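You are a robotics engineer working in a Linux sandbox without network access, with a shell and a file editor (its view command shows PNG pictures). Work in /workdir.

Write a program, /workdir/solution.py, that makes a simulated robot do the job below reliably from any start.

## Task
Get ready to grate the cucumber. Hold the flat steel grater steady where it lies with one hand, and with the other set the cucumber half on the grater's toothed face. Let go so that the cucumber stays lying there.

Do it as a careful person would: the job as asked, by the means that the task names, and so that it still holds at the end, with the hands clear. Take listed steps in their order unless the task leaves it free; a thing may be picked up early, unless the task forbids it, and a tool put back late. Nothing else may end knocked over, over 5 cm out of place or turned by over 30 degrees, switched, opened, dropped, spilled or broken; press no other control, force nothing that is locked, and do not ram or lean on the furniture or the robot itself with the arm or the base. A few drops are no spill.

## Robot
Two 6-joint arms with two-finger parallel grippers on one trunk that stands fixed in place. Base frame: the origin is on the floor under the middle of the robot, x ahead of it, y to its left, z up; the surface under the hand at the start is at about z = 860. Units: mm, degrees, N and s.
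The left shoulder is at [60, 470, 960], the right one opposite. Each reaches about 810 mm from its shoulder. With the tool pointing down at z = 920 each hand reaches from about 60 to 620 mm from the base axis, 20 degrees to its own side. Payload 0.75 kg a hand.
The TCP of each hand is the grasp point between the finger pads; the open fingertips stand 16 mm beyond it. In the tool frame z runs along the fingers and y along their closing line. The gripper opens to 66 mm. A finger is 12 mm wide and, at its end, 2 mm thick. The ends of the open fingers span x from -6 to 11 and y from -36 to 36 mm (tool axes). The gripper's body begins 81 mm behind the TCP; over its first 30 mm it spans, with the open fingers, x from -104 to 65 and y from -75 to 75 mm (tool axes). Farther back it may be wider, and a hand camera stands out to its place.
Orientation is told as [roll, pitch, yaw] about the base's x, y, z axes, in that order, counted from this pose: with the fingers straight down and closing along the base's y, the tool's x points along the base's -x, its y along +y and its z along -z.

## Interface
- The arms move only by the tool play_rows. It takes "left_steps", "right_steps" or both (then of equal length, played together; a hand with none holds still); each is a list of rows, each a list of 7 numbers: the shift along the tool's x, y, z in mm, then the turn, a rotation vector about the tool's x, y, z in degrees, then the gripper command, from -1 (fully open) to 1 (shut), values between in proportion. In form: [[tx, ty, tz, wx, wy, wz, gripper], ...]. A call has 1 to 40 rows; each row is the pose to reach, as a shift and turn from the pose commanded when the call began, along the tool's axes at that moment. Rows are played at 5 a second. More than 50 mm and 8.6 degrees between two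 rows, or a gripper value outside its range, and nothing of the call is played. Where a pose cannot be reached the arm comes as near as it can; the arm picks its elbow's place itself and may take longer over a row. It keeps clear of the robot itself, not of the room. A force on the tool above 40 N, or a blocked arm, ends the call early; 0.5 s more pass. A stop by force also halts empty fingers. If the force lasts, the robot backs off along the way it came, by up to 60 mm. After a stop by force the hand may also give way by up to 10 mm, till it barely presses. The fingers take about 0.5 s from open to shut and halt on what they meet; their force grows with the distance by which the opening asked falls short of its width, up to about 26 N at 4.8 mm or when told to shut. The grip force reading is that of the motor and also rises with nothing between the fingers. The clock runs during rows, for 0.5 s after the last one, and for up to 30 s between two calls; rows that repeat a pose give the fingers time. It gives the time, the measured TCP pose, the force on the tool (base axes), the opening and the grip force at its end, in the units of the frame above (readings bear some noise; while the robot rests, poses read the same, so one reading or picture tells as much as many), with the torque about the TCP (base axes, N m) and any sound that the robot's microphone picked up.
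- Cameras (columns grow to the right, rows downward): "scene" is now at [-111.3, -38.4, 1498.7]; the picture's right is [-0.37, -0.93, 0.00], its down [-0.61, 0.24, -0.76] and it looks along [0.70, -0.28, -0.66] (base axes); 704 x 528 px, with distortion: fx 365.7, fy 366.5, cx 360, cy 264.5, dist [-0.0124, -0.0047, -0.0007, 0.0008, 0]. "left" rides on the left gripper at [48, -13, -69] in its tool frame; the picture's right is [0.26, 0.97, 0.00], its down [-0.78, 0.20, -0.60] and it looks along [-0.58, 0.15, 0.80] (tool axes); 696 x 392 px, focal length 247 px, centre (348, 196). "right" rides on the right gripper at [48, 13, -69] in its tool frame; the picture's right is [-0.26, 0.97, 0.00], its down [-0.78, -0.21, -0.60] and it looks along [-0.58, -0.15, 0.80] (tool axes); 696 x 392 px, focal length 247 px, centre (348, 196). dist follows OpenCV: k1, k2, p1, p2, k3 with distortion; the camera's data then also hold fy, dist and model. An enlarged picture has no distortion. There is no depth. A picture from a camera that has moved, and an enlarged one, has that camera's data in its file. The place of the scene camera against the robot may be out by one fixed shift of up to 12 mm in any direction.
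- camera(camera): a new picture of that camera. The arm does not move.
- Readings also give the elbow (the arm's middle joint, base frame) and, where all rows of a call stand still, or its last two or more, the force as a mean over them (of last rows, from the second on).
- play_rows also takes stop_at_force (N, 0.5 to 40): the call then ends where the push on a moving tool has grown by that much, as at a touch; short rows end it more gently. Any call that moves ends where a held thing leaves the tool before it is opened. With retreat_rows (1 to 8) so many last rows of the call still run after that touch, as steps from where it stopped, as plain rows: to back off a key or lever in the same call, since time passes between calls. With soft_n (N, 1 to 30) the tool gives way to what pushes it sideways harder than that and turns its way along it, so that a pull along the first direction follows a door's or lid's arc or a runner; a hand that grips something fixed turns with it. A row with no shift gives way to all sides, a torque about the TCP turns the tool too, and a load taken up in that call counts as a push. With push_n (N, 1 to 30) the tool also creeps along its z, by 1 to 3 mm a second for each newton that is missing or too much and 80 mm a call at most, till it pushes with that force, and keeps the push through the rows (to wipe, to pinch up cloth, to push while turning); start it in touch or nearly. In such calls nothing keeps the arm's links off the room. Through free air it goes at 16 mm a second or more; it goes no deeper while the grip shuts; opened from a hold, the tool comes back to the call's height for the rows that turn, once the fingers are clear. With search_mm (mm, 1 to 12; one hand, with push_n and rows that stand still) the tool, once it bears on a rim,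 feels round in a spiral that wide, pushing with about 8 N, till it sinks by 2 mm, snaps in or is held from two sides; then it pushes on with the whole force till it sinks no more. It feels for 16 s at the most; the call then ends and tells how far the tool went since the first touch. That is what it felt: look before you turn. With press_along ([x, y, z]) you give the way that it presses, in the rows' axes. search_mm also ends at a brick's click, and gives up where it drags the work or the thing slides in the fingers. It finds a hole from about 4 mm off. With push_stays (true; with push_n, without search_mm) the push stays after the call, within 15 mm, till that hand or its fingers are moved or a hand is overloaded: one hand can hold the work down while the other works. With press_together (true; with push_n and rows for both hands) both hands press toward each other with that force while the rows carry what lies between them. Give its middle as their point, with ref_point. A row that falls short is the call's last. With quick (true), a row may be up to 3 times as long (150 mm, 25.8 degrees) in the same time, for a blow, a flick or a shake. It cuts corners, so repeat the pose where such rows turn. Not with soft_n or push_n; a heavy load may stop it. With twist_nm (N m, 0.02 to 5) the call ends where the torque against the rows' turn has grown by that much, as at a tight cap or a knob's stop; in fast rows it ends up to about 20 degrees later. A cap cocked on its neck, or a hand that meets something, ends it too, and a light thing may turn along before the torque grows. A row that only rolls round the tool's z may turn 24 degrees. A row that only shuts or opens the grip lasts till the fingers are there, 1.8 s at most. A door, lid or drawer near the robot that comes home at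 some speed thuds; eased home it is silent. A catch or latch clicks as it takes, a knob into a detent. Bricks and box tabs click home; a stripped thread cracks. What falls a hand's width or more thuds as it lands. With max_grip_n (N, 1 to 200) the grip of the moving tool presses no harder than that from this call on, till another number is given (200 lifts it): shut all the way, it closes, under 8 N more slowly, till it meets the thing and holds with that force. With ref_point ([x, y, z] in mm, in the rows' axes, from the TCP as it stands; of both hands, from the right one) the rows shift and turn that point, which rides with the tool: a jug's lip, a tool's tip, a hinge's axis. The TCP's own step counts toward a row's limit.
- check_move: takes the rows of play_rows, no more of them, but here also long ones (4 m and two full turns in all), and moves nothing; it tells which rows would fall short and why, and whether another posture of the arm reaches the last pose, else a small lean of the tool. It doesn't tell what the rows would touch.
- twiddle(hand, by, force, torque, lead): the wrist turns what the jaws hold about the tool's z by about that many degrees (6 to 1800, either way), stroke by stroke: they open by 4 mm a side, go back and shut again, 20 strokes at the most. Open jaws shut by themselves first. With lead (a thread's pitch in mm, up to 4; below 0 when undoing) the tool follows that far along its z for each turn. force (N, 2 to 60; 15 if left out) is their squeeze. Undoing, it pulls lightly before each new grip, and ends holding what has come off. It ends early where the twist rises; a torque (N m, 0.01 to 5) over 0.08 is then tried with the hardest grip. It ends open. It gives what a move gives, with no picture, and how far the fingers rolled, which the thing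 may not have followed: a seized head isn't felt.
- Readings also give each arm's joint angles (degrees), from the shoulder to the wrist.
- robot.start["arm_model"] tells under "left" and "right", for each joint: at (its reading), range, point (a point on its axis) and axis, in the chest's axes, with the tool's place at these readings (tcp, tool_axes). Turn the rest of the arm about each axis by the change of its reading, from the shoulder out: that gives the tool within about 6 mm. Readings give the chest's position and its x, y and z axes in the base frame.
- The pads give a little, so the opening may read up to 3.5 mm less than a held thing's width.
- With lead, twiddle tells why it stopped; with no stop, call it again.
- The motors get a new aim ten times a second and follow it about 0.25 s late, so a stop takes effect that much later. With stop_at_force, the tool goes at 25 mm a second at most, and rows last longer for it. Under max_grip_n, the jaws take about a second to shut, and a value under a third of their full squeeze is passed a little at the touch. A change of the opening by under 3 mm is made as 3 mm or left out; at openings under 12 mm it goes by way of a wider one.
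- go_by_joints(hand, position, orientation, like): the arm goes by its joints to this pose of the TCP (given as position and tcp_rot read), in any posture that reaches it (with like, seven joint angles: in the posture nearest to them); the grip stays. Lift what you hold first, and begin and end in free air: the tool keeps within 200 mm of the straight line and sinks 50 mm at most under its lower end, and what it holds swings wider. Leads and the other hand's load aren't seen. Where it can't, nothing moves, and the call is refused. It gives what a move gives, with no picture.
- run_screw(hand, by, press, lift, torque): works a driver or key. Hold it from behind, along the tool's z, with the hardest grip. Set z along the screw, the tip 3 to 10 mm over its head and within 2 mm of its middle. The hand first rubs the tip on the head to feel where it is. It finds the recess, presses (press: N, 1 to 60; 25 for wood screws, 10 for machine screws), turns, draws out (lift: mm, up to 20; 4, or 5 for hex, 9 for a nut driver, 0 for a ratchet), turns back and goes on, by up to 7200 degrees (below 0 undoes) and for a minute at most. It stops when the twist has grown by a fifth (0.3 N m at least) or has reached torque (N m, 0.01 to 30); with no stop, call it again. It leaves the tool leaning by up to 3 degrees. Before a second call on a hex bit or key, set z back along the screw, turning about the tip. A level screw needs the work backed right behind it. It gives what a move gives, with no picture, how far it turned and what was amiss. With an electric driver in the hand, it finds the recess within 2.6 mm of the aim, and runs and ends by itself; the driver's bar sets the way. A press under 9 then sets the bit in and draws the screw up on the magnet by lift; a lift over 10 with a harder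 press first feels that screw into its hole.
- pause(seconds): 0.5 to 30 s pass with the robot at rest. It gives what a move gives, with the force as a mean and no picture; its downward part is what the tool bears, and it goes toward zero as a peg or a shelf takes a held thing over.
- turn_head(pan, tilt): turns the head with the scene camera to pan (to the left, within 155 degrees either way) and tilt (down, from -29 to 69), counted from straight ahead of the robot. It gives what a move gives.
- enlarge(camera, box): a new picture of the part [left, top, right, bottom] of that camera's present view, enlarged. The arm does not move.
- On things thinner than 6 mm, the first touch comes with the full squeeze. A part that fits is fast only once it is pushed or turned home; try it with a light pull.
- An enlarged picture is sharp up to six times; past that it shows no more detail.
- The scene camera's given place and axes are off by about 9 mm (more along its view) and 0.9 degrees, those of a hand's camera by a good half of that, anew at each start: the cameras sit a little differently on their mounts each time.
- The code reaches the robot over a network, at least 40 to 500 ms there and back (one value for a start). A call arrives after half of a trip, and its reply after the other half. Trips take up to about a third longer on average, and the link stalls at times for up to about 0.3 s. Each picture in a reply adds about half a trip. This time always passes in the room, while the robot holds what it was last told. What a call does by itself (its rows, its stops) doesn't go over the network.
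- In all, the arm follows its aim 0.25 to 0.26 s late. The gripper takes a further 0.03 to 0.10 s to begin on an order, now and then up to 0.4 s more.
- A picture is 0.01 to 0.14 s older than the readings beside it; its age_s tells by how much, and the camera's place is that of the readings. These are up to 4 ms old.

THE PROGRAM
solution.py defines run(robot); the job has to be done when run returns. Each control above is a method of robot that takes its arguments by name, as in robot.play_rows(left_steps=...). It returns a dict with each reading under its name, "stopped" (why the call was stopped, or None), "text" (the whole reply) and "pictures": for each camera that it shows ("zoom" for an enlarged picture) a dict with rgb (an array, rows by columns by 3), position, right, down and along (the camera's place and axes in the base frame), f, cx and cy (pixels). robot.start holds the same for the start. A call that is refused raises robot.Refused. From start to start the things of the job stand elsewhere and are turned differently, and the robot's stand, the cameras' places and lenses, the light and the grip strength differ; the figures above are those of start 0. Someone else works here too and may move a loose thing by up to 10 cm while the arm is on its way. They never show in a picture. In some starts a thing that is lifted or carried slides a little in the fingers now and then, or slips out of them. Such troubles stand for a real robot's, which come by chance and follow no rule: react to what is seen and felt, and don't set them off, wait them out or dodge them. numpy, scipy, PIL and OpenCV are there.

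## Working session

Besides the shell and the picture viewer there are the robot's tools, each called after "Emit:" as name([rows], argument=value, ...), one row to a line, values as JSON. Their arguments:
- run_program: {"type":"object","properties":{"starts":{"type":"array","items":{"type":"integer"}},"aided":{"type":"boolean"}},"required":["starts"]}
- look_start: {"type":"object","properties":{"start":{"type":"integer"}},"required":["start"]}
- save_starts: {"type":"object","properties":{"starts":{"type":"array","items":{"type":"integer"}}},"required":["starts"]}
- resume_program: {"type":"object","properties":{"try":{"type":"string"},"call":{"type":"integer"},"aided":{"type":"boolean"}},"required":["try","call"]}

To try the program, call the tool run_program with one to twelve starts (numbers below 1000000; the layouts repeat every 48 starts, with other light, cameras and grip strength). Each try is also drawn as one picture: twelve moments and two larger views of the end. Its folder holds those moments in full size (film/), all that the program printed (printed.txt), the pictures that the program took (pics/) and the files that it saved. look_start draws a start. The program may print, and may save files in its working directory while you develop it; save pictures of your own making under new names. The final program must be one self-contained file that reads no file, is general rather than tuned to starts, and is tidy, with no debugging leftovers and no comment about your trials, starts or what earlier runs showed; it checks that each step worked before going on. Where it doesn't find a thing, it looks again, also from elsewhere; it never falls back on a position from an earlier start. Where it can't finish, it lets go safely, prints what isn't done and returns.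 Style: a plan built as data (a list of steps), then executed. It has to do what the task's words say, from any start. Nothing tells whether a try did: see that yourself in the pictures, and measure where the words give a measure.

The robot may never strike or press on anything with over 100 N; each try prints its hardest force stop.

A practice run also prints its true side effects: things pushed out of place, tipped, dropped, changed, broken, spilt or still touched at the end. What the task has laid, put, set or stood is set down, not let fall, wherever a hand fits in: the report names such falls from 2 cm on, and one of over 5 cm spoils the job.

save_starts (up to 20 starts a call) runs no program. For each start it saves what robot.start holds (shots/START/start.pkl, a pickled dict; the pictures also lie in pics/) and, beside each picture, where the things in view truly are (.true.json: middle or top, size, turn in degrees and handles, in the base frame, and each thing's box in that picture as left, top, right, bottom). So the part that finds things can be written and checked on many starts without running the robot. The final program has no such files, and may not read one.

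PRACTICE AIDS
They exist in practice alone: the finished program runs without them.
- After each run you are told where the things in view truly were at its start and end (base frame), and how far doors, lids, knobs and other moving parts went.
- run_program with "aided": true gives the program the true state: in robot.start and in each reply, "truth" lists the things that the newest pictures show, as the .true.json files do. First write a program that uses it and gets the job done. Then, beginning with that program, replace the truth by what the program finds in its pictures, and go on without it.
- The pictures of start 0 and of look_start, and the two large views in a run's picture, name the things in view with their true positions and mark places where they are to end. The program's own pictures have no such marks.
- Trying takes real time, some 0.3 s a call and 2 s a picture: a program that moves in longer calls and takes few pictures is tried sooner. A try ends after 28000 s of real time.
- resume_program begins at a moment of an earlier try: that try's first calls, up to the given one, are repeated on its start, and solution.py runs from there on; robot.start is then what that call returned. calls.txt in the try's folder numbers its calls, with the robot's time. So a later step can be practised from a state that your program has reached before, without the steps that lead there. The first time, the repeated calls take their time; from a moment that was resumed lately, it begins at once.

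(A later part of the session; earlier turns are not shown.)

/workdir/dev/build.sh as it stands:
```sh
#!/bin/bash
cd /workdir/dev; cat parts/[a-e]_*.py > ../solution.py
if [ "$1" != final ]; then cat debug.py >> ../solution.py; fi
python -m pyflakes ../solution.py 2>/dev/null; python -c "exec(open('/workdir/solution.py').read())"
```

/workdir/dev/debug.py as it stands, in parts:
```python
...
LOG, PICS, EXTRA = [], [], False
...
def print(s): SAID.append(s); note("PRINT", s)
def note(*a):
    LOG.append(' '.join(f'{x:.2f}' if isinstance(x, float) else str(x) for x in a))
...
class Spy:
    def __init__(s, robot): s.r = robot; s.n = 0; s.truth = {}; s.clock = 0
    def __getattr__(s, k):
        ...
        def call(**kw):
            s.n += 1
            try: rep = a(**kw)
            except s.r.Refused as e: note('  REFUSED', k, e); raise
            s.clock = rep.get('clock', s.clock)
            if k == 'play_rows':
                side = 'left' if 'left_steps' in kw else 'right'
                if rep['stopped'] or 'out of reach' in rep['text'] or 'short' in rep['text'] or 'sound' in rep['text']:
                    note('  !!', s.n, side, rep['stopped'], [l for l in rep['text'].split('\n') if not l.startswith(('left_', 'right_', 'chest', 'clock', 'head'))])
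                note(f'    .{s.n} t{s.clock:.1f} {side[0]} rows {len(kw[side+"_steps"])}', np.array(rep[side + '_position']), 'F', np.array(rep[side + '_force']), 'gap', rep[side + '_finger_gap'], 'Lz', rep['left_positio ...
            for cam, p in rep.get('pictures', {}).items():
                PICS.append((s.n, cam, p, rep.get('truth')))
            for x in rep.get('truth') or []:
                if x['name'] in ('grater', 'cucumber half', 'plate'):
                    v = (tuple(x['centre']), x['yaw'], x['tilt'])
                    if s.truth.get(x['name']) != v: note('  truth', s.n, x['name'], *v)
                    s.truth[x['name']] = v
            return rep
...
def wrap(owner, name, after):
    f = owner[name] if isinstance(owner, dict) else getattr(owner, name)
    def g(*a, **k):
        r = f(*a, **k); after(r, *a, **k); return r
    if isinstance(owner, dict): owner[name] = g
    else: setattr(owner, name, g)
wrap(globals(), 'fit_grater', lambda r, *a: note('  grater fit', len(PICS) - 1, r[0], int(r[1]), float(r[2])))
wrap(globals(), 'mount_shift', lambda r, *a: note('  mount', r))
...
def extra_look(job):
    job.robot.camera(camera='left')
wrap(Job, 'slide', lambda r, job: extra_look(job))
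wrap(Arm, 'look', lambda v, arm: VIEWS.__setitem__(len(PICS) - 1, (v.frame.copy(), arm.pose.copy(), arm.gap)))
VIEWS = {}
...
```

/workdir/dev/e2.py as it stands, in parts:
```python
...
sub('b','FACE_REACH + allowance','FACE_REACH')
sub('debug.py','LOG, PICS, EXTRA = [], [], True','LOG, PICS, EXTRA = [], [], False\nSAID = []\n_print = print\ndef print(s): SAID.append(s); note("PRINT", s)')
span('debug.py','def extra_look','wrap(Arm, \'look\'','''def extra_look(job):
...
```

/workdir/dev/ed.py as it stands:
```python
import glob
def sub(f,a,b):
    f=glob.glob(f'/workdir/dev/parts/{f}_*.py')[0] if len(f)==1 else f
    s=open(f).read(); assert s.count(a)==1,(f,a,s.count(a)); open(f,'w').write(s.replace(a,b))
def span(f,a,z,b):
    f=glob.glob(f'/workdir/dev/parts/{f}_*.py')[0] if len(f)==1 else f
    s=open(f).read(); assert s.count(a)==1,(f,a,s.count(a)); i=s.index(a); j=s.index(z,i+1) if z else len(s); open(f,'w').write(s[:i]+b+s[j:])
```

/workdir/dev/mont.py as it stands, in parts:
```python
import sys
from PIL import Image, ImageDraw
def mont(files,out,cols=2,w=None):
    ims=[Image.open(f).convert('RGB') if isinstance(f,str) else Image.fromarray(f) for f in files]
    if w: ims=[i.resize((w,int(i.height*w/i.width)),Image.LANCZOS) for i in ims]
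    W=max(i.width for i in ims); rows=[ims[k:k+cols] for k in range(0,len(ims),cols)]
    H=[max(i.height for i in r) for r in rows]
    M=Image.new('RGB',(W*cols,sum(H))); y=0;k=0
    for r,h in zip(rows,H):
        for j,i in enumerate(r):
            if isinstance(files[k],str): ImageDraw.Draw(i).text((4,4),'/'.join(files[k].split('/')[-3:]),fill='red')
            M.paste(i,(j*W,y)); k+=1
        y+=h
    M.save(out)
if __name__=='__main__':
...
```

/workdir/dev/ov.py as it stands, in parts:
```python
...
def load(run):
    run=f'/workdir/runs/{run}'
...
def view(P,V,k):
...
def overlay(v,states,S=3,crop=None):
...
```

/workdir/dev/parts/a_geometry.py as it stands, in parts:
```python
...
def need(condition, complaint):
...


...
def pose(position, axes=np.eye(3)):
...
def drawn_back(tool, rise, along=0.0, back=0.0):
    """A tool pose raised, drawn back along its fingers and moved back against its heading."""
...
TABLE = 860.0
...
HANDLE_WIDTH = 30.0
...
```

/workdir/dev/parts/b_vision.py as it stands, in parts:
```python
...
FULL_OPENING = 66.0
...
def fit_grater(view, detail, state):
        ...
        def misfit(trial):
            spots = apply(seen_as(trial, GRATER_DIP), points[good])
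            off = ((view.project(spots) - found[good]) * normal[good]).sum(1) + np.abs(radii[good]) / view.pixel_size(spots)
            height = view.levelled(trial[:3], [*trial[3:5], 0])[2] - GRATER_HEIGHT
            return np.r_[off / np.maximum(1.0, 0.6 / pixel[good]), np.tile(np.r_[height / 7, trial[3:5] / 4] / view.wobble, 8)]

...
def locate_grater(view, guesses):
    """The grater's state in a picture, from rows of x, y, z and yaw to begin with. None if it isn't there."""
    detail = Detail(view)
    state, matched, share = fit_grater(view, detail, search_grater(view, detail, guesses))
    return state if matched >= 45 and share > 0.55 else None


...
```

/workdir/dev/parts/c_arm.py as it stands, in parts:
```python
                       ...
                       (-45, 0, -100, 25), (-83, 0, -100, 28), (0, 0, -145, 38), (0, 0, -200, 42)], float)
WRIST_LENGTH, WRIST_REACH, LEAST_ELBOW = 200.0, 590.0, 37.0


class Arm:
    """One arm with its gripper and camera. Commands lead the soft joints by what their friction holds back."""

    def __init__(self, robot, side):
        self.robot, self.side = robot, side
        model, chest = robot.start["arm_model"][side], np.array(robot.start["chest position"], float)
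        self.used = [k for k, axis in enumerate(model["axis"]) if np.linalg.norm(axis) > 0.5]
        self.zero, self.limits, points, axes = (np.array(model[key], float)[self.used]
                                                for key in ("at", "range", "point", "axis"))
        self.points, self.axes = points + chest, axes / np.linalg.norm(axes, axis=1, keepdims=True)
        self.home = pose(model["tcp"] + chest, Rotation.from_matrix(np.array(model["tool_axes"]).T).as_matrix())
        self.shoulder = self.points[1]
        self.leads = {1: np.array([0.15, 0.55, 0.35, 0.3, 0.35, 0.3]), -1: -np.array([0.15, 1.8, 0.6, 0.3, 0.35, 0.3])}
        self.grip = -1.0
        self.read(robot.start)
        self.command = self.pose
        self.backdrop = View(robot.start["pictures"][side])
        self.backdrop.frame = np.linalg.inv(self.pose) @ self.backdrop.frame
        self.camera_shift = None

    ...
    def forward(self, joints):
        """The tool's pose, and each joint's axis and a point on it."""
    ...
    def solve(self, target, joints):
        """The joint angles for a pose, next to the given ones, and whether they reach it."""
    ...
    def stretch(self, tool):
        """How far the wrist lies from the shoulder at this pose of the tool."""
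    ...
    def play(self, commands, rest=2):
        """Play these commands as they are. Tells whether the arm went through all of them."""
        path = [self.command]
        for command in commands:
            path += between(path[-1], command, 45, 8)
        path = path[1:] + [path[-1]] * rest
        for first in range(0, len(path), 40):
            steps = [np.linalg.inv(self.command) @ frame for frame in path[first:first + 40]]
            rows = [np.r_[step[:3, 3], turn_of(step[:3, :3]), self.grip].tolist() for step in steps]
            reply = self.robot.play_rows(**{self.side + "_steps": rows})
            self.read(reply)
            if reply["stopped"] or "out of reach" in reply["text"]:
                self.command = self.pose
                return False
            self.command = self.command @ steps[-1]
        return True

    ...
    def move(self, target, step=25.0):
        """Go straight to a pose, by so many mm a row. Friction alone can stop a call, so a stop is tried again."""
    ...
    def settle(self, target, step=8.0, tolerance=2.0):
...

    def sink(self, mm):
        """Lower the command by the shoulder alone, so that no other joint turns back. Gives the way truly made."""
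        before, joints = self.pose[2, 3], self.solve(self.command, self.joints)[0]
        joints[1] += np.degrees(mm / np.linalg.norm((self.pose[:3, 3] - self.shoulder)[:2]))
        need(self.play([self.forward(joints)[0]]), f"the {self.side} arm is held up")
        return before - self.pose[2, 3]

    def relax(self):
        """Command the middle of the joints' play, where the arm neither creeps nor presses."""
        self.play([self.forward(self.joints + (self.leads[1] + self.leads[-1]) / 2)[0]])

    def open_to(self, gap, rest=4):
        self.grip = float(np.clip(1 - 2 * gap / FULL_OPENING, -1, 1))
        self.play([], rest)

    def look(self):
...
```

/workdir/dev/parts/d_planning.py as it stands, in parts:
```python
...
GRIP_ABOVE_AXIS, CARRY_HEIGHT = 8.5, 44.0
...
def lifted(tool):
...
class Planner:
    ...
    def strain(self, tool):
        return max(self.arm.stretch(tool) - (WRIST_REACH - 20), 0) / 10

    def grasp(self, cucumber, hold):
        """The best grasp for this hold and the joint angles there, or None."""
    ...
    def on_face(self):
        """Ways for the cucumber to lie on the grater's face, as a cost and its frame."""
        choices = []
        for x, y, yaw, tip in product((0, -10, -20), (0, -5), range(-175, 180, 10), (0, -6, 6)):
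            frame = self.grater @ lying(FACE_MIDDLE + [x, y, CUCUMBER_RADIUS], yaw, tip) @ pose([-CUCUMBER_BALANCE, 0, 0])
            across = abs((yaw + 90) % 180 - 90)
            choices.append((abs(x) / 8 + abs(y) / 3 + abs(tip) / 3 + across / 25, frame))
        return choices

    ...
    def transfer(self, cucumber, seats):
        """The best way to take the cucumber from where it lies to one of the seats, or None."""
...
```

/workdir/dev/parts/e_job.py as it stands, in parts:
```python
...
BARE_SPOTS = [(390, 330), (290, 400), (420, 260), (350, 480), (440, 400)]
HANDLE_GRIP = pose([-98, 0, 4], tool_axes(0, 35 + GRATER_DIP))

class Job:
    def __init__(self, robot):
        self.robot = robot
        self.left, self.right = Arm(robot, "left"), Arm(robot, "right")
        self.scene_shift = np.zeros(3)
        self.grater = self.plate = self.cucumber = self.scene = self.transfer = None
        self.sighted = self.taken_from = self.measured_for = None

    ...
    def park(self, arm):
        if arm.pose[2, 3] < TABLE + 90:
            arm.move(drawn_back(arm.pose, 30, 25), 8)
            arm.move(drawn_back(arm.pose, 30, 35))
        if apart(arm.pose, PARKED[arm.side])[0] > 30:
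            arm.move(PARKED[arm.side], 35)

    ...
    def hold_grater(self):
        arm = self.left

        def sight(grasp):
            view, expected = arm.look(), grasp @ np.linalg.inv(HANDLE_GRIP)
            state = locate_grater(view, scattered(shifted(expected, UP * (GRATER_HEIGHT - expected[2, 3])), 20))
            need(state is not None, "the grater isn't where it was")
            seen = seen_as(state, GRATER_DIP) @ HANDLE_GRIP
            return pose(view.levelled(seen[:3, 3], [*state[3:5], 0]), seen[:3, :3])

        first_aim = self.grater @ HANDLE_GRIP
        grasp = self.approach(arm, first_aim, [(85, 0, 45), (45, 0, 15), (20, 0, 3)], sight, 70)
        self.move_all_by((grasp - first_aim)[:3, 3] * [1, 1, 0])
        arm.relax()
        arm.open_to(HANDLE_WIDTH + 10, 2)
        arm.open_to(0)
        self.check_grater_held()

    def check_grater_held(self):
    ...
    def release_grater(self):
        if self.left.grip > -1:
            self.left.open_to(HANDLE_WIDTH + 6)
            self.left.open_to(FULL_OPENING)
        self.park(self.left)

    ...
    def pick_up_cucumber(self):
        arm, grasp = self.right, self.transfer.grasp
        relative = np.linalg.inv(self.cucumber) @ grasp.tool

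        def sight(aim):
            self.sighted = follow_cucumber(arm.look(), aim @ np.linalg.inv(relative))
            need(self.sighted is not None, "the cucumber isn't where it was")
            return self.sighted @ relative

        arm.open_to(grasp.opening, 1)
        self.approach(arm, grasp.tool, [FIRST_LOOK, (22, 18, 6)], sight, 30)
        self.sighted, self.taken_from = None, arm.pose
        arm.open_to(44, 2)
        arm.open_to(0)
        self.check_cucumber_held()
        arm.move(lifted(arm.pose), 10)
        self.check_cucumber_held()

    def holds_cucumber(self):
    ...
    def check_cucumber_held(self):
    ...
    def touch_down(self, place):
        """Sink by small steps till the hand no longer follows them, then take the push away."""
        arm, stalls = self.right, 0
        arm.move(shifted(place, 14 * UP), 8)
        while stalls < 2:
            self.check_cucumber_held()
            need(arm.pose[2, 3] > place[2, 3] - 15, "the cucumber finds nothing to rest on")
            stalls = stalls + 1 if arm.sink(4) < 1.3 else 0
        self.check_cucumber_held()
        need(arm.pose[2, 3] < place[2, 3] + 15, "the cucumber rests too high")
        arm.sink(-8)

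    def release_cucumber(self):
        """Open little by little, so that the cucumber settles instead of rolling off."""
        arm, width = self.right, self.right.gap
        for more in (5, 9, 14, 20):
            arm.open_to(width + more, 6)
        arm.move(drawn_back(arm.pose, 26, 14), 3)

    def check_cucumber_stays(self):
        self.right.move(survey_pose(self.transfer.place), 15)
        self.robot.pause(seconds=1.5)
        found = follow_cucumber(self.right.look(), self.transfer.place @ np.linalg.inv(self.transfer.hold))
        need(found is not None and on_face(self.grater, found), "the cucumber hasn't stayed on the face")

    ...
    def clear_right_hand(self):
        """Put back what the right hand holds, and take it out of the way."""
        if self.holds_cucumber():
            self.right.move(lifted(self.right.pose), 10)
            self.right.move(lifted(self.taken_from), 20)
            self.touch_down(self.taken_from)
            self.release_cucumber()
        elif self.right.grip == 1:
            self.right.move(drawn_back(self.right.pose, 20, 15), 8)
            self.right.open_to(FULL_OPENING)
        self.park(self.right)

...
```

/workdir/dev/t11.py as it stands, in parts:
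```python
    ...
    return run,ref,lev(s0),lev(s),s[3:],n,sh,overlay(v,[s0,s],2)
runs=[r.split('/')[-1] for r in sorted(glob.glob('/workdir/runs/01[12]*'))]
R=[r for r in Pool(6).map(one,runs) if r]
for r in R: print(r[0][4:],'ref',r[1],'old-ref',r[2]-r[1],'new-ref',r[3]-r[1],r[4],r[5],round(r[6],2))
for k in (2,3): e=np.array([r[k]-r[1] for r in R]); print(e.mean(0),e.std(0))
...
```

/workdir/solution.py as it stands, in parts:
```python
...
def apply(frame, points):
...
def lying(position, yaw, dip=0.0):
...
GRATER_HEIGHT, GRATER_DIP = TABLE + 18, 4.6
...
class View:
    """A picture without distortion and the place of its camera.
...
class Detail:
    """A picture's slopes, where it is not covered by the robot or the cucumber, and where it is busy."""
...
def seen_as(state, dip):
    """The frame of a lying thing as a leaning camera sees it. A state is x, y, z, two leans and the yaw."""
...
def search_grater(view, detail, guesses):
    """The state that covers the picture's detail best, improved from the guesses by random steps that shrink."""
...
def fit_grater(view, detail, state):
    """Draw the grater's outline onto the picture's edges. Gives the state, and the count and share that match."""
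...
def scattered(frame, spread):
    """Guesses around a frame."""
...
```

```bash
cd /workdir/dev; sed -i 's/^for r in R: print/if 0: print/; s/Pool(6)/Pool(2)/' t11.py; cp v.png v1.png; for w in 12 20; do sed -i "s|np.r_\[height / [0-9]*, trial|np.r_[height / $w, trial|" /workdir/solution.py; echo $w; python t11.py; done; ./build.sh final; cat > t12.py <<'E'
from ov import *
from multiprocessing import Pool
def one(run):
    P,V,L=load(run); out=[]
    seg=L[:L.index('== find the cucumber')]
    for m in re.finditer(r'grater fit (\d+) \[([^\]]*)\] (\d+) (\S+)',seg):
        i=int(m[1]); s0=np.array(m[2].split(),float)
        v=view(P,V,i) if i in V else View(P[i][2]); d=Detail(v)
        s,n,sh=fit_grater(v,d,search_grater(v,d,scattered(lying(s0[:3]*[1,1,0]+[0,0,878],s0[5]),20)))
        g=lambda s:apply(seen_as(s,GRATER_DIP),[-98,0,4])
        out.append((run,i,P[i][1],*(g(s)-g(s0)),*(s-s0)[3:],n,sh,int(m[3]),float(m[4])))
    return out
runs=[r.split('/')[-1] for r in sorted(glob.glob('/workdir/runs/01[12]*'))]
R=sum(Pool(2).map(one,runs),[])
for cam in ('zoom','left'):
    A=np.array([r[3:] for r in R if r[2]==cam]); print(cam,len(A)); 
    with np.printoptions(precision=2): print(' mean',A.mean(0),'\n min',A.min(0),'\n max',A.max(0))
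E
python t12.py
```

```text
12
[-1.9 -1.7  2.9] [4.7 5.9 4.4]
[-2.9 -2.7  2.5] [4.6 3.3 4.4]
20
[-1.9 -1.7  2.9] [4.7 5.9 4.4]
[-3.1 -2.5  2.2] [4.6 3.2 4.5]
zoom 26
 mean [  2.82   1.93  -0.13   0.    -0.08  13.06 146.54   0.77 145.31   0.75] 
 min [ -2.58  -0.19  -3.28  -0.06  -1.96 -16.58  22.     0.11  27.     0.14] 
 max [ 46.18  26.16   0.2    0.07   0.05 364.1  184.     0.93 181.     0.91]
left 91
 mean [  0.03  -0.    -0.1    0.11   0.04  -0.03 173.82   0.89 174.15   0.89] 
 min [ -4.49  -0.61  -1.77  -0.94  -0.19  -0.45 110.     0.56 151.     0.8 ] 
 max [  1.77   0.37   0.96   2.38   4.46   2.08 190.     0.98 191.     0.98]
```

View /workdir/dev/v1.png

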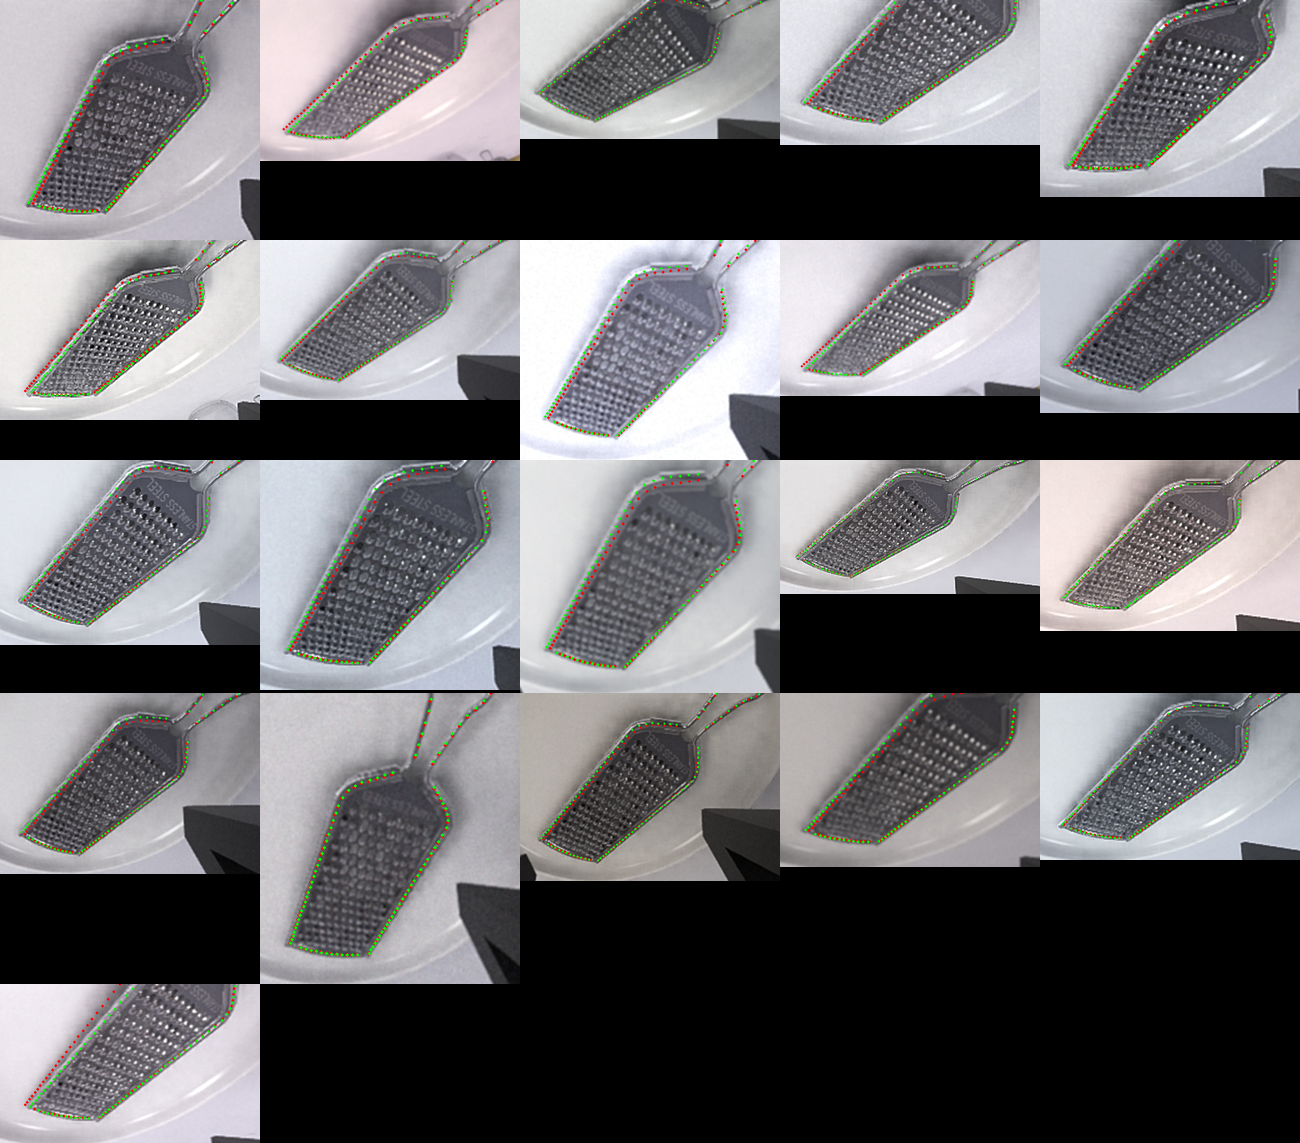

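```bash
cd /workdir/dev; cat >> t12.py <<'E'
for r in R:
    if r[10]<0.8 and r[2]=='left' or r[10]<0.7: print(r[:3],np.array(r[3:]))
E
python t12.py | tail -9; grep -A14 '== find the grater' ../runs/011_start13/log.txt | grep -v '^    \.' | head -12 | cut -c1-120
```

```text
 min [ -4.49  -0.61  -1.77  -0.94  -0.19  -0.45 110.     0.56 151.     0.8 ] 
 max [  1.77   0.37   0.96   2.38   4.46   2.08 190.     0.98 191.     0.98]
('011_start21', 9, 'left') [ -4.5  -0.6   1.    2.4   4.5   2.1 110.    0.6 162.    0.8]
('011_start6', 6, 'left') [  0.3  -0.   -0.3  -0.3  -0.    0.1 158.    0.8 158.    0.8]
('011_start6', 9, 'left') [ -0.4   0.    0.3  -0.    0.1  -0.  155.    0.8 158.    0.8]
('012_start7', 5, 'zoom') [ 16.1   4.6   0.2   0.   -0.  364.1  56.    0.3  38.    0.2]
('012_start7', 6, 'zoom') [ -2.6  10.6  -0.2  -0.   -0.2 -11.4  29.    0.2  35.    0.2]
('012_start7', 7, 'zoom') [12.   8.8 -0.   0.   0.   3.6 22.   0.1 27.   0.1]
('012_start7', 8, 'zoom') [ 46.2  26.2  -0.    0.   -0.  -16.6  46.    0.3  30.    0.2]
== find the grater call 10 t10
   move r [ 290. -480. 1080.] h-0 p0 r0 err [ 0.6  0.7 -1.4] q [ -2.8 -24.3 110.3   0.6  93.8  -2.9]
  grater fit 5 [536.2  78.4 878.3   0.2  -0.9   0.6] 166 0.84
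  plate [572.2  66.4 880. ]
== hold the grater call 14 t13
   move l [393.8  77.  975.2] h1 p35 r0 err [1.9 1.4 2.6] q [ 60.6  20.4  84.9 -34.8  60.8  74.7]
  grater fit 6 [512.5  65.2 877.7   1.1   0.6  -0.8] 168 0.85
   move l [401.1  65.  935.9] h-1 p34 r1 err [-2.3 -1.4 -0.2] q [ 61.   25.8  84.3 -36.   57.5  76.6]
  grater fit 7 [512.9  63.9 877.1   0.8   0.6  -0.9] 175 0.88
   move l [413.1  64.7 910.2] h-1 p34 r1 err [-6.5 -5.9 -0.8] q [ 60.4  28.9  84.6 -37.5  54.   77.8]
  grater fit 8 [513.4  63.8 877.2   0.3   0.5  -0.8] 191 0.96
--
```

```bash
cd /workdir/dev; grep -A24 '== find the grater' ../runs/012_start7/log.txt | grep -v '^    \.' | head -12 | cut -c1-120; python - <<'E'
from ov import *
P,V,L=load('012_start7'); ims=[P[5][2]['rgb'],P[4][2]['rgb']]
P,V,L=load('011_start21'); v=view(P,V,9); d=Detail(v)
s0=np.array(re.search(r'grater fit 9 \[([^\]]*)\]',L)[1].split(),float)
s,n,sh=fit_grater(v,d,search_grater(v,d,scattered(lying(s0[:3]*[1,1,0]+[0,0,878],s0[5]),20)))
ims+=[overlay(v,[s0,s],2)]
mont(ims,'v.png',3,420)
E
```

```text
== find the grater call 10 t10
   move r [ 290. -480. 1080.] h-0 p0 r0 err [-4.1 -1.1 -1.8] q [ -3.2 -24.8 110.9   0.5  94.3  -3.4]
  grater fit 5 [ 623.1   18.3  877.9   -0.     0.1 -185.3] 38 0.19
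  grater fit 6 [ 697.7 -356.6  877.9   -0.     0.3   16.9] 35 0.18
  grater fit 7 [488.6 -68.1 878.   -0.   -0.  116.1] 27 0.14
  grater fit 8 [ 439.8 -109.1  878.     0.    -0.   -68.8] 30 0.16
  grater fit 10 [519.2  20.4 878.4   0.1  -0.6  -0.6] 165 0.87
  plate [555.2   8.4 880. ]
== hold the grater call 20 t18
   move l [376.8  21.9 975.2] h-1 p35 r0 err [ 0.7 -1.3  1.6] q [ 65.7  28.9  71.4 -34.5  67.6  75.7]
  grater fit 11 [509.3   9.9 875.2   1.4   1.   -1.5] 162 0.82
   move l [398.7  10.4 934.6] h-2 p34 r1 err [-5.3 -3.5  1.6] q [ 64.4  35.1  68.3 -34.   64.6  74.1]
```

View /workdir/dev/v.png

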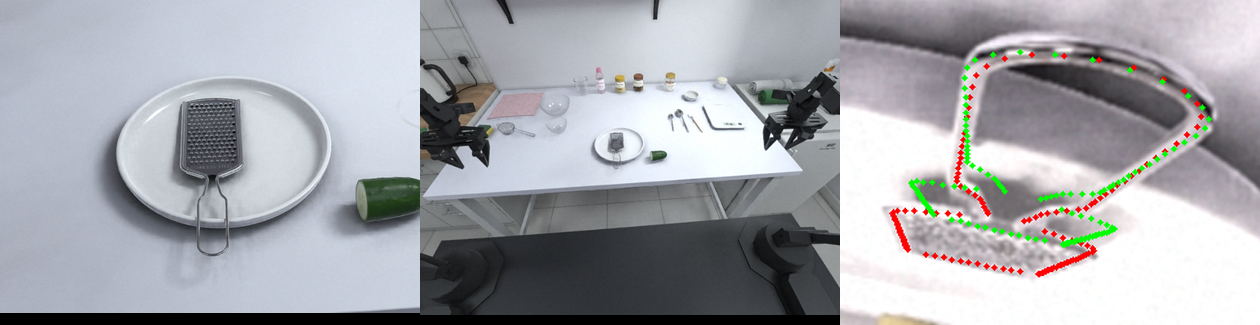

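```bash
cd /workdir/dev; cat > e4.py <<'E'
from ed import *
sub('b','''    state, matched, share = fit_grater(view, detail, search_grater(view, detail, guesses))
''','''    fits = [fit_grater(view, detail, search_grater(view, detail, sector))
            for sector in np.array_split(guesses[np.argsort(guesses[:, 3])], 4)]
    state, matched, share = max(fits, key=lambda fit: fit[1])
''')
sub('b','np.r_[height / 7, trial','np.r_[height / 10, trial')
sub('c','reply = self.robot.play_rows(**{self.side + "_steps": rows})','reply = self.robot.play_rows(**{self.side + "_steps": rows}, max_grip_n=self.squeeze)')
sub('c','''    def __init__(self, robot, side):
        self.robot, self.side = robot, side''','''    def __init__(self, robot, side, squeeze):
        self.robot, self.side, self.squeeze = robot, side, squeeze''')
sub('e','Arm(robot, "left"), Arm(robot, "right")','Arm(robot, "left", HANDLE_SQUEEZE), Arm(robot, "right", CUCUMBER_SQUEEZE)')
sub('e','HANDLE_GRIP = pose(','HANDLE_SQUEEZE, CUCUMBER_SQUEEZE = 24, 13\nHANDLE_GRIP = pose(')
sub('e','''        arm.open_to(0)
        self.check_cucumber_held()
        arm.move(lifted(arm.pose), 10)''','''        arm.open_to(0)
        self.check_cucumber_held()
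        arm.settle(lifted(arm.pose), 10, tolerance=8)''')
sub('e','(22, 18, 6)], sight, 30)','(22, 18, 6)], sight, 36)')
sub('d','max(self.arm.stretch(tool) - (WRIST_REACH - 20), 0) / 10','max(self.arm.stretch(tool) - (WRIST_REACH - 40), 0) / 12')
sub('debug.py',"wrap(globals(), 'fit_grater', lambda r, *a: note('  grater fit', len(PICS) - 1, r[0], int(r[1]), float(r[2])))","FITS = []\nwrap(globals(), 'fit_grater', lambda r, *a: FITS.append(r))\nwrap(globals(), 'locate_grater', lambda r, *a: note('  grater fit', len(PICS) - 1, *[(f[0], int(f[1]), float(f[2])) for f in [max(FITS[-4:], key=lambda f: f[1])]][0], [int(f[1]) for f in FITS[-4:]]))")
sub('debug.py',"wrap(Job, 'slide', lambda r, job: extra_look(job))\n","")
sub('debug.py',"'gap', rep[side + '_finger_gap'],","'gap', rep[side + '_finger_gap'], rep[side + '_finger_force'],")
E
python e4.py; sed -n '/== set the cucumber/,$p' ../runs/012_start2/log.txt | grep -v '^    \.' | cut -c1-150 | head -75
```

```text
== set the cucumber on the face call 45 t64
  truth 46 cucumber half (528.0, 15.0, 920.0) -126.00 8
   move r [524.9   9.5 930.7] h54 p39 r4 err [-0.7  0.4 -0.4] q [ 43.1  43.9  55.2  13.6  44.2 -16.3]
  follow 18 (array([-0.7, -0.5,  2.4]), 2, 'vs expected', array([-0.7, -0.5,  2.4]))
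  truth 49 cucumber half (533.0, 19.0, 904.0) -126.00 8
   move r [528.1  13.6 913.5] h54 p39 r4 err [0.7 0.3 0.5] q [ 43.2  46.1  54.5  13.8  42.6 -16.8]
  truth 50 cucumber half (533.0, 20.0, 900.0) -126.00 8
  truth 51 cucumber half (531.0, 17.0, 897.0) -124.00 9
  truth 52 cucumber half (531.0, 17.0, 895.0) -124.00 9
  truth 53 cucumber half (532.0, 18.0, 894.0) -124.00 9
  truth 54 cucumber half (533.0, 18.0, 894.0) -124.00 9
  truth 55 cucumber half (533.0, 18.0, 893.0) -124.00 9
== let go of the cucumber call 56 t79
  truth 57 grater (466.0, 14.0, 878.0) -91.00 5
  truth 57 cucumber half (533.0, 16.0, 893.0) -123.00 11
  truth 58 cucumber half (536.0, 14.0, 893.0) -123.00 20
  truth 59 cucumber half (538.0, 13.0, 893.0) -122.00 27
  truth 61 cucumber half (534.0, 15.0, 893.0) -126.00 12
   move r [527.5   7.8 936.2] h54 p38 r3 err [ -6.5   2.7 -15.9] q [ 43.4  45.4  53.6  13.   46.6 -15.8]
== see that the cucumber stays call 61 t91
  truth 62 cucumber half (586.0, -15.0, 889.0) -109.00 166
   move r [481.1 -56.7 976.6] h54 p39 r4 err [-1.5  5.3  4.9] q [ 41.2  24.9  78.6  17.2  40.3 -22.1]
  follow 20 (array([585.6, -18.8, 897.8]), -112, 'vs expected', array([-2.7, 65.7, 10.2]))
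FAILED the cucumber hasn't stayed on the face
PRINT Could not see that the cucumber stays: the cucumber hasn't stayed on the face.
== find the cucumber call 64 t95
   move r [ 290. -480. 1080.] h-0 p0 r0 err [-1.9  0.5  5.2] q [ -3.2 -25.6 110.2   0.9  93.9  -3.7]
  cucumber 21 (array([597.8, -13.8, 879. ]), -110)
  cucumber 22 (array([572.6, -15.9, 898.6]), -108)
== choose how to take the cucumber call 68 t100
  transfer 5.3 x4 [571.3 -19.7 907.1] h72 p41 r0 58 -> [528.4  14.3 900.7] h54 p39 r4
== measure the face call 68 t100
== check the hold on the grater call 68 t100
== pick up the cucumber call 68 t100
   move r [551.9 -77.6 978.6] h72 p41 r0 err [ 0.7 -4.9 -1. ] q [ 30.3  36.2  61.1  32.   54.4 -53.5]
  follow 23 (array([590.7, -18.1, 893.8]), -111, 'vs expected', array([-3.6, 17.9, -4.8]))
   move r [583.  -38.6 937.9] h69 p41 r0 err [1.8 1.3 1. ] q [ 33.1  51.1  41.1  27.3  56.2 -45.8]
  follow 24 (array([588.1, -18.4, 892.1]), -110, 'vs expected', array([ 1.2, -2.4, -1.7]))
   move r [586.7 -22.2 900.6] h70 p41 r0 err [ 2.1  1.9 -0.7] q [ 34.   57.2  37.   28.4  54.1 -46.4]
  follow 25 (array([591. , -21.8, 893.3]), -119, 'vs expected', array([2.2, 3.9, 1.2]))
  truth 77 cucumber half (590.0, -19.0, 898.0) -110.00 175
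  truth 77 plate (496.0, 1.0, 871.0) -91.00 0
  truth 78 grater (466.0, 13.0, 879.0) -91.00 4
  truth 78 cucumber half (581.0, -22.0, 915.0) -109.00 172
  truth 78 plate (492.0, 2.0, 871.0) -93.00 0
   move r [587.8 -27.2 941.6] h70 p41 r-0 err [ -6.7   2.7 -25.7] q [ 34.1  55.9  35.5  26.7  58.9 -43.9]
== set the cucumber on the face call 78 t119
  truth 79 cucumber half (528.0, 9.0, 925.0) -126.00 171
   move r [524.9   9.5 930.7] h54 p39 r4 err [ 0.4 -2.2 -4.8] q [ 42.8  44.   55.9  14.2  43.9 -16.9]
  follow 26 (array([ 4.8, -1.8, 12.7]), 4, 'vs expected', array([ 4.8, -1.8, 12.7]))
  truth 81 cucumber half (527.0, 9.0, 925.0) -126.00 171
  truth 82 cucumber half (528.0, 14.0, 928.0) -126.00 171
   move r [527.9  12.9 924.1] h54 p39 r4 err [-2.6  0.   4.6] q [ 43.3  44.7  54.3  13.6  44.3 -16.3]
  truth 83 cucumber half (529.0, 18.0, 924.0) -125.00 171
   move r [527.9  12.9 924.1] h54 p39 r4 err [-1.2  3.5  0.3] q [ 43.3  45.9  52.9  14.2  44.6 -16.7]
  truth 84 cucumber half (529.0, 23.0, 908.0) -125.00 171
   move r [531.4  17.7 908.1] h54 p39 r4 err [-4.7  3.6  0.4] q [ 43.6  47.7  52.4  14.4  43.5 -17.1]
  truth 85 cucumber half (530.0, 24.0, 908.0) -125.00 171
  truth 86 cucumber half (530.0, 23.0, 904.0) -125.00 171
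  truth 87 cucumber half (529.0, 23.0, 899.0) -125.00 170
  truth 88 cucumber half (530.0, 24.0, 899.0) -125.00 170
  truth 89 cucumber half (530.0, 24.0, 898.0) -125.00 170
  truth 90 cucumber half (529.0, 24.0, 899.0) -125.00 170
== let go of the cucumber call 90 t133
  truth 91 grater (465.0, 13.0, 879.0) -91.00 4
  truth 91 cucumber half (527.0, 21.0, 895.0) -126.00 175
  truth 92 cucumber half (528.0, 21.0, 895.0) -125.00 174
  truth 93 cucumber half (527.0, 21.0, 895.0) -125.00 174
  truth 95 cucumber half (527.0, 21.0, 895.0) -126.00 174
   move r [522.8  14.5 935.5] h55 p38 r4 err [-5.8  5.5 -4.4] q [ 44.1  45.2  52.5  13.6  46.7 -16.3]
== see that the cucumber stays call 95 t144
   move r [481.1 -56.7 976.6] h54 p39 r4 err [-4.   6.7  7.9] q [ 41.4  24.5  78.9  17.9  40.1 -22.3]
  follow 28 (array([523.6,  13.1, 904.1]), -126, 'vs expected', array([ 7.9, -3.4, 11.5]))
== clear the hands call 98 t148
   move r [ 290. -480. 1080.] h-0 p0 r0 err [-2.   0.4  1.2] q [ -3.2 -25.4 110.8   1.   93.5  -3.3]
```

```bash
cd /workdir/dev; cat > e5.py <<'E'
from ed import *
sub('c','max_grip_n=self.squeeze','max_grip_n=SQUEEZE')
sub('c','''    def __init__(self, robot, side, squeeze):
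        self.robot, self.side, self.squeeze = robot, side, squeeze''','''    def __init__(self, robot, side):
        self.robot, self.side = robot, side''')
sub('e','Arm(robot, "left", HANDLE_SQUEEZE), Arm(robot, "right", CUCUMBER_SQUEEZE)','Arm(robot, "left"), Arm(robot, "right")')
sub('e','HANDLE_SQUEEZE, CUCUMBER_SQUEEZE = 24, 13\n','')
sub('c','WRIST_LENGTH, WRIST_REACH, LEAST_ELBOW = 200.0, 590.0, 37.0\n','WRIST_LENGTH, WRIST_REACH, LEAST_ELBOW = 200.0, 590.0, 37.0\nSQUEEZE = 14  # N: firm, but it neither crushes the cucumber nor twists the grater\n')
span('c','    def sink(self, mm):','    def relax','''    def sink(self, mm):
        """Lower the command by the shoulder alone, so that no other joint turns back. Gives the way truly made."""
        before, joints = self.pose[2, 3], self.solve(self.command, self.joints)[0]
        swing = np.eye(6)[1] * np.degrees(mm / np.linalg.norm((self.pose[:3, 3] - self.shoulder)[:2]))
        shares = np.linspace(0, 1, 2 + int(abs(mm) / 8))[1:]
        need(self.play([self.forward(joints + share * swing)[0] for share in shares]), f"the {self.side} arm is held up")
        return before - self.pose[2, 3]

    def rise_to(self, height):
        """Go up by the shoulder alone, so that the hand doesn't swerve."""
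        for _ in range(5):
            if self.pose[2, 3] < height - 5:
                self.sink(self.pose[2, 3] - height)

''')
sub('e','''        if arm.pose[2, 3] < TABLE + 90:
            arm.move(drawn_back(arm.pose, 30, 25), 8)
            arm.move(drawn_back(arm.pose, 30, 35))
''','''        arm.rise_to(TABLE + 100)
''')
sub('e','arm.settle(lifted(arm.pose), 10, tolerance=8)','arm.rise_to(arm.pose[2, 3] + CARRY_HEIGHT)')
sub('e','        arm.sink(-8)\n','        arm.sink(-16)\n')
span('e','    def release_cucumber(self):','    def check_cucumber_stays','''    def release_cucumber(self, opening=FULL_OPENING):
        """Open little by little, so that the cucumber settles instead of rolling off."""
        arm = self.right
        for gap in np.arange(arm.gap + 4, opening, 3.5):
            arm.open_to(gap, 3)
        arm.rise_to(arm.pose[2, 3] + CARRY_HEIGHT)

''')
span('e','        if self.holds_cucumber():\n','        self.park(self.right)','''        if self.holds_cucumber():
            self.right.rise_to(lifted(self.taken_from)[2, 3])
            self.right.move(lifted(self.taken_from), 20)
            self.touch_down(self.taken_from)
            self.release_cucumber(self.transfer.grasp.opening)
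        elif self.right.grip == 1:
            self.right.rise_to(TABLE + 80)
            self.right.open_to(FULL_OPENING)
''')
sub('e','''            self.left.open_to(HANDLE_WIDTH + 6)
            self.left.open_to(FULL_OPENING)''','''            for gap in (HANDLE_WIDTH + 4, HANDLE_WIDTH + 12, FULL_OPENING):
                self.left.open_to(gap, 3)''')
sub('d','across / 25','across / 15')
E
python e5.py; ./build.sh; sed -i 's/Pool(6)/Pool(2)/' t8.py; timeout 500 python t8.py 2>&1 | tail -38 | cut -c1-130
```

```text
0 [466.  13.] [ 497. -167.] -75 cost 6.6 x4 h105 p41 r0 58 -> h55 p39 r4 [62.  3. 19.] [56. 16. 41.] clr 37 3.9s
1 [466.  13.] [ 580. -188.] 106 cost 10.6 x4 h106 p42 r-10 58 -> h55 p39 r4 [58. -3. 19.] [55. 16. 41.] clr 37 3.7s
2 [466.  13.] [ 512. -326.] -102 cost 6.6 x4 h78 p41 r0 58 -> h55 p39 r4 [62.  3. 19.] [56. 16. 41.] clr 37 7.4s
3 [516. -36.] [ 563. -227.] 90 cost 7.2 x4 h90 p41 r0 58 -> h55 p39 r4 [58. -3. 19.] [52. 21. 45.] clr 37 5.5s
4 [416.  13.] [ 339. -281.] -82 cost 4.7 x4 h-82 p29 r0 58 -> h45 p26 r3 [57. -3. 19.] [54.  2. 55.] clr 39 8.1s
5 [466. -36.] [ 446. -293.] 140 cost 4.7 x4 h140 p29 r0 58 -> h45 p26 r3 [57. -3. 19.] [54.  5. 55.] clr 39 6.5s
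6 [516.  64.] [ 495. -247.] 135 cost 14.3 x18 h-45 p46 r0 58 -> h55 p49 r4 [62.  3. 19.] [40. 21. 36.] clr 39 1.1s
7 [516.  14.] [ 460. -166.] 97 cost 10.1 x4 h97 p46 r0 58 -> h55 p43 r4 [58. -3. 19.] [42. 20. 43.] clr 38 1.9s
8 [516.  14.] [ 609. -177.] -83 cost 15.0 x4 h97 p42 r-10 58 -> h55 p44 r4 [62.  3. 19.] [45. 21. 41.] clr 38 2.8s
9 [466.  63.] [ 455. -284.] 28 cost 9.9 x4 h28 p41 r0 58 -> h55 p44 r4 [58. -3. 19.] [47. 14. 38.] clr 38 1.9s
10 [416.  64.] [ 395. -257.] -114 cost 6.8 x4 h66 p41 r0 58 -> h55 p39 r4 [62.  3. 19.] [54.  9. 40.] clr 37 2.5s
11 [416.  13.] [ 414. -334.] -57 cost 4.7 x4 h-57 p29 r0 58 -> h45 p26 r3 [57. -3. 19.] [54.  2. 55.] clr 39 5.2s
12 [466.  13.] [ 388. -250.] 38 cost 7.4 x4 h38 p35 r0 58 -> h55 p33 r4 [58. -3. 19.] [45. 12. 53.] clr 38 2.9s
13 [516.  63.] [ 617. -153.] -175 cost 14.2 x18 h5 p46 r0 58 -> h55 p49 r4 [62.  3. 19.] [41. 21. 35.] clr 39 0.6s
14 [416.  63.] [ 535. -130.] -107 cost 6.7 x4 h73 p41 r0 58 -> h55 p39 r4 [62.  3. 19.] [55.  9. 40.] clr 37 1.2s
15 [466. -37.] [ 558. -248.] -172 cost 4.7 x4 h8 p29 r0 58 -> h45 p26 r3 [63.  3. 19.] [54.  5. 55.] clr 39 2.5s
16 [516.  14.] [ 568. -315.] 64 cost 10.1 x4 h64 p46 r0 58 -> h55 p43 r4 [58. -3. 19.] [42. 20. 43.] clr 38 1.9s
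17 [516.  14.] [ 614. -202.] 97 cost 15.0 x4 h97 p42 r-10 58 -> h55 p44 r4 [58. -3. 19.] [44. 21. 41.] clr 38 1.7s
18 [466.  14.] [ 449. -199.] 131 cost 6.6 x4 h131 p41 r0 58 -> h55 p39 r4 [58. -3. 19.] [55. 16. 42.] clr 37 4.9s
19 [466.  64.] [ 527. -146.] -22 cost 9.9 x4 h-22 p46 r0 58 -> h55 p43 r4 [58. -3. 19.] [44. 13. 40.] clr 38 1.4s
20 [416. -36.] [ 491. -212.] -179 cost 2.8 x4 h1 p22 r0 58 -> h25 p18 r2 [64.  2. 19.] [57. -6. 64.] clr 52 2.2s
21 [466.  64.] [ 354. -154.] -13 cost 9.9 x4 h167 p46 r0 58 -> h55 p43 r4 [62.  3. 19.] [44. 13. 40.] clr 38 4.7s
22 [416. -37.] [ 337. -280.] -126 cost 2.7 x4 h54 p22 r0 58 -> h25 p18 r2 [64.  2. 19.] [57. -6. 63.] clr 52 5.6s
23 [516.  13.] [ 468. -256.] -41 cost 10.1 x4 h-41 p46 r0 58 -> h55 p43 r4 [58. -3. 19.] [42. 20. 43.] clr 38 6.1s
24 [466.  64.] [ 445. -285.] -168 cost 9.9 x11 h12 p41 r0 58 -> h55 p39 r4 [62.  3. 19.] [38. 11. 49.] clr 36 2.9s
25 [516.  63.] [ 495. -191.] 32 cost 14.0 x-4 h32 p46 r0 58 -> h45 p49 r3 [57. -3. 19.] [39.  3. 34.] clr 29 0.7s
26 [516.  64.] [ 556. -210.] 112 cost 17.9 x-4 h112 p47 r-10 58 -> h45 p49 r3 [57. -3. 19.] [38.  3. 35.] clr 29 1.0s
27 [466.  13.] [ 388. -234.] -106 cost 6.6 x4 h74 p41 r0 58 -> h55 p39 r4 [62.  3. 19.] [55. 16. 41.] clr 37 8.2s
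28 [416. 164.] [ 401. -182.] 127 cost 16.8 x18 h-53 p46 r0 58 -> h55 p49 r4 [42.  3. 19.] [40.  0. 33.] clr 26 0.8s
29 [466. -37.] [ 521. -307.] 152 cost 4.7 x4 h-28 p29 r0 58 -> h45 p26 r3 [63.  3. 19.] [54.  5. 55.] clr 39 4.9s
30 [466.  64.] [ 539. -121.] 9 cost 9.9 x4 h9 p46 r0 58 -> h55 p43 r4 [58. -3. 19.] [44. 13. 40.] clr 38 1.3s
31 [416. 163.] [436. -50.] -137 cost 16.7 x18 h43 p46 r0 58 -> h55 p49 r4 [42.  3. 19.] [41.  0. 32.] clr 26 0.6s
32 [416. -37.] [ 362. -306.] -86 cost 2.7 x4 h-86 p22 r0 58 -> h25 p18 r2 [56. -2. 19.] [57. -6. 63.] clr 52 5.3s
33 [466.  64.] [ 487. -189.] 47 cost 9.9 x4 h47 p46 r0 58 -> h55 p43 r4 [58. -3. 19.] [44. 13. 40.] clr 38 1.4s
34 [466.  14.] [ 423. -194.] 101 cost 6.6 x4 h101 p41 r0 58 -> h55 p39 r4 [58. -3. 19.] [55. 16. 42.] clr 37 3.9s
35 [416. -37.] [ 440. -265.] -40 cost 2.7 x4 h140 p22 r0 58 -> h25 p18 r2 [64.  2. 19.] [57. -6. 63.] clr 52 5.2s
```

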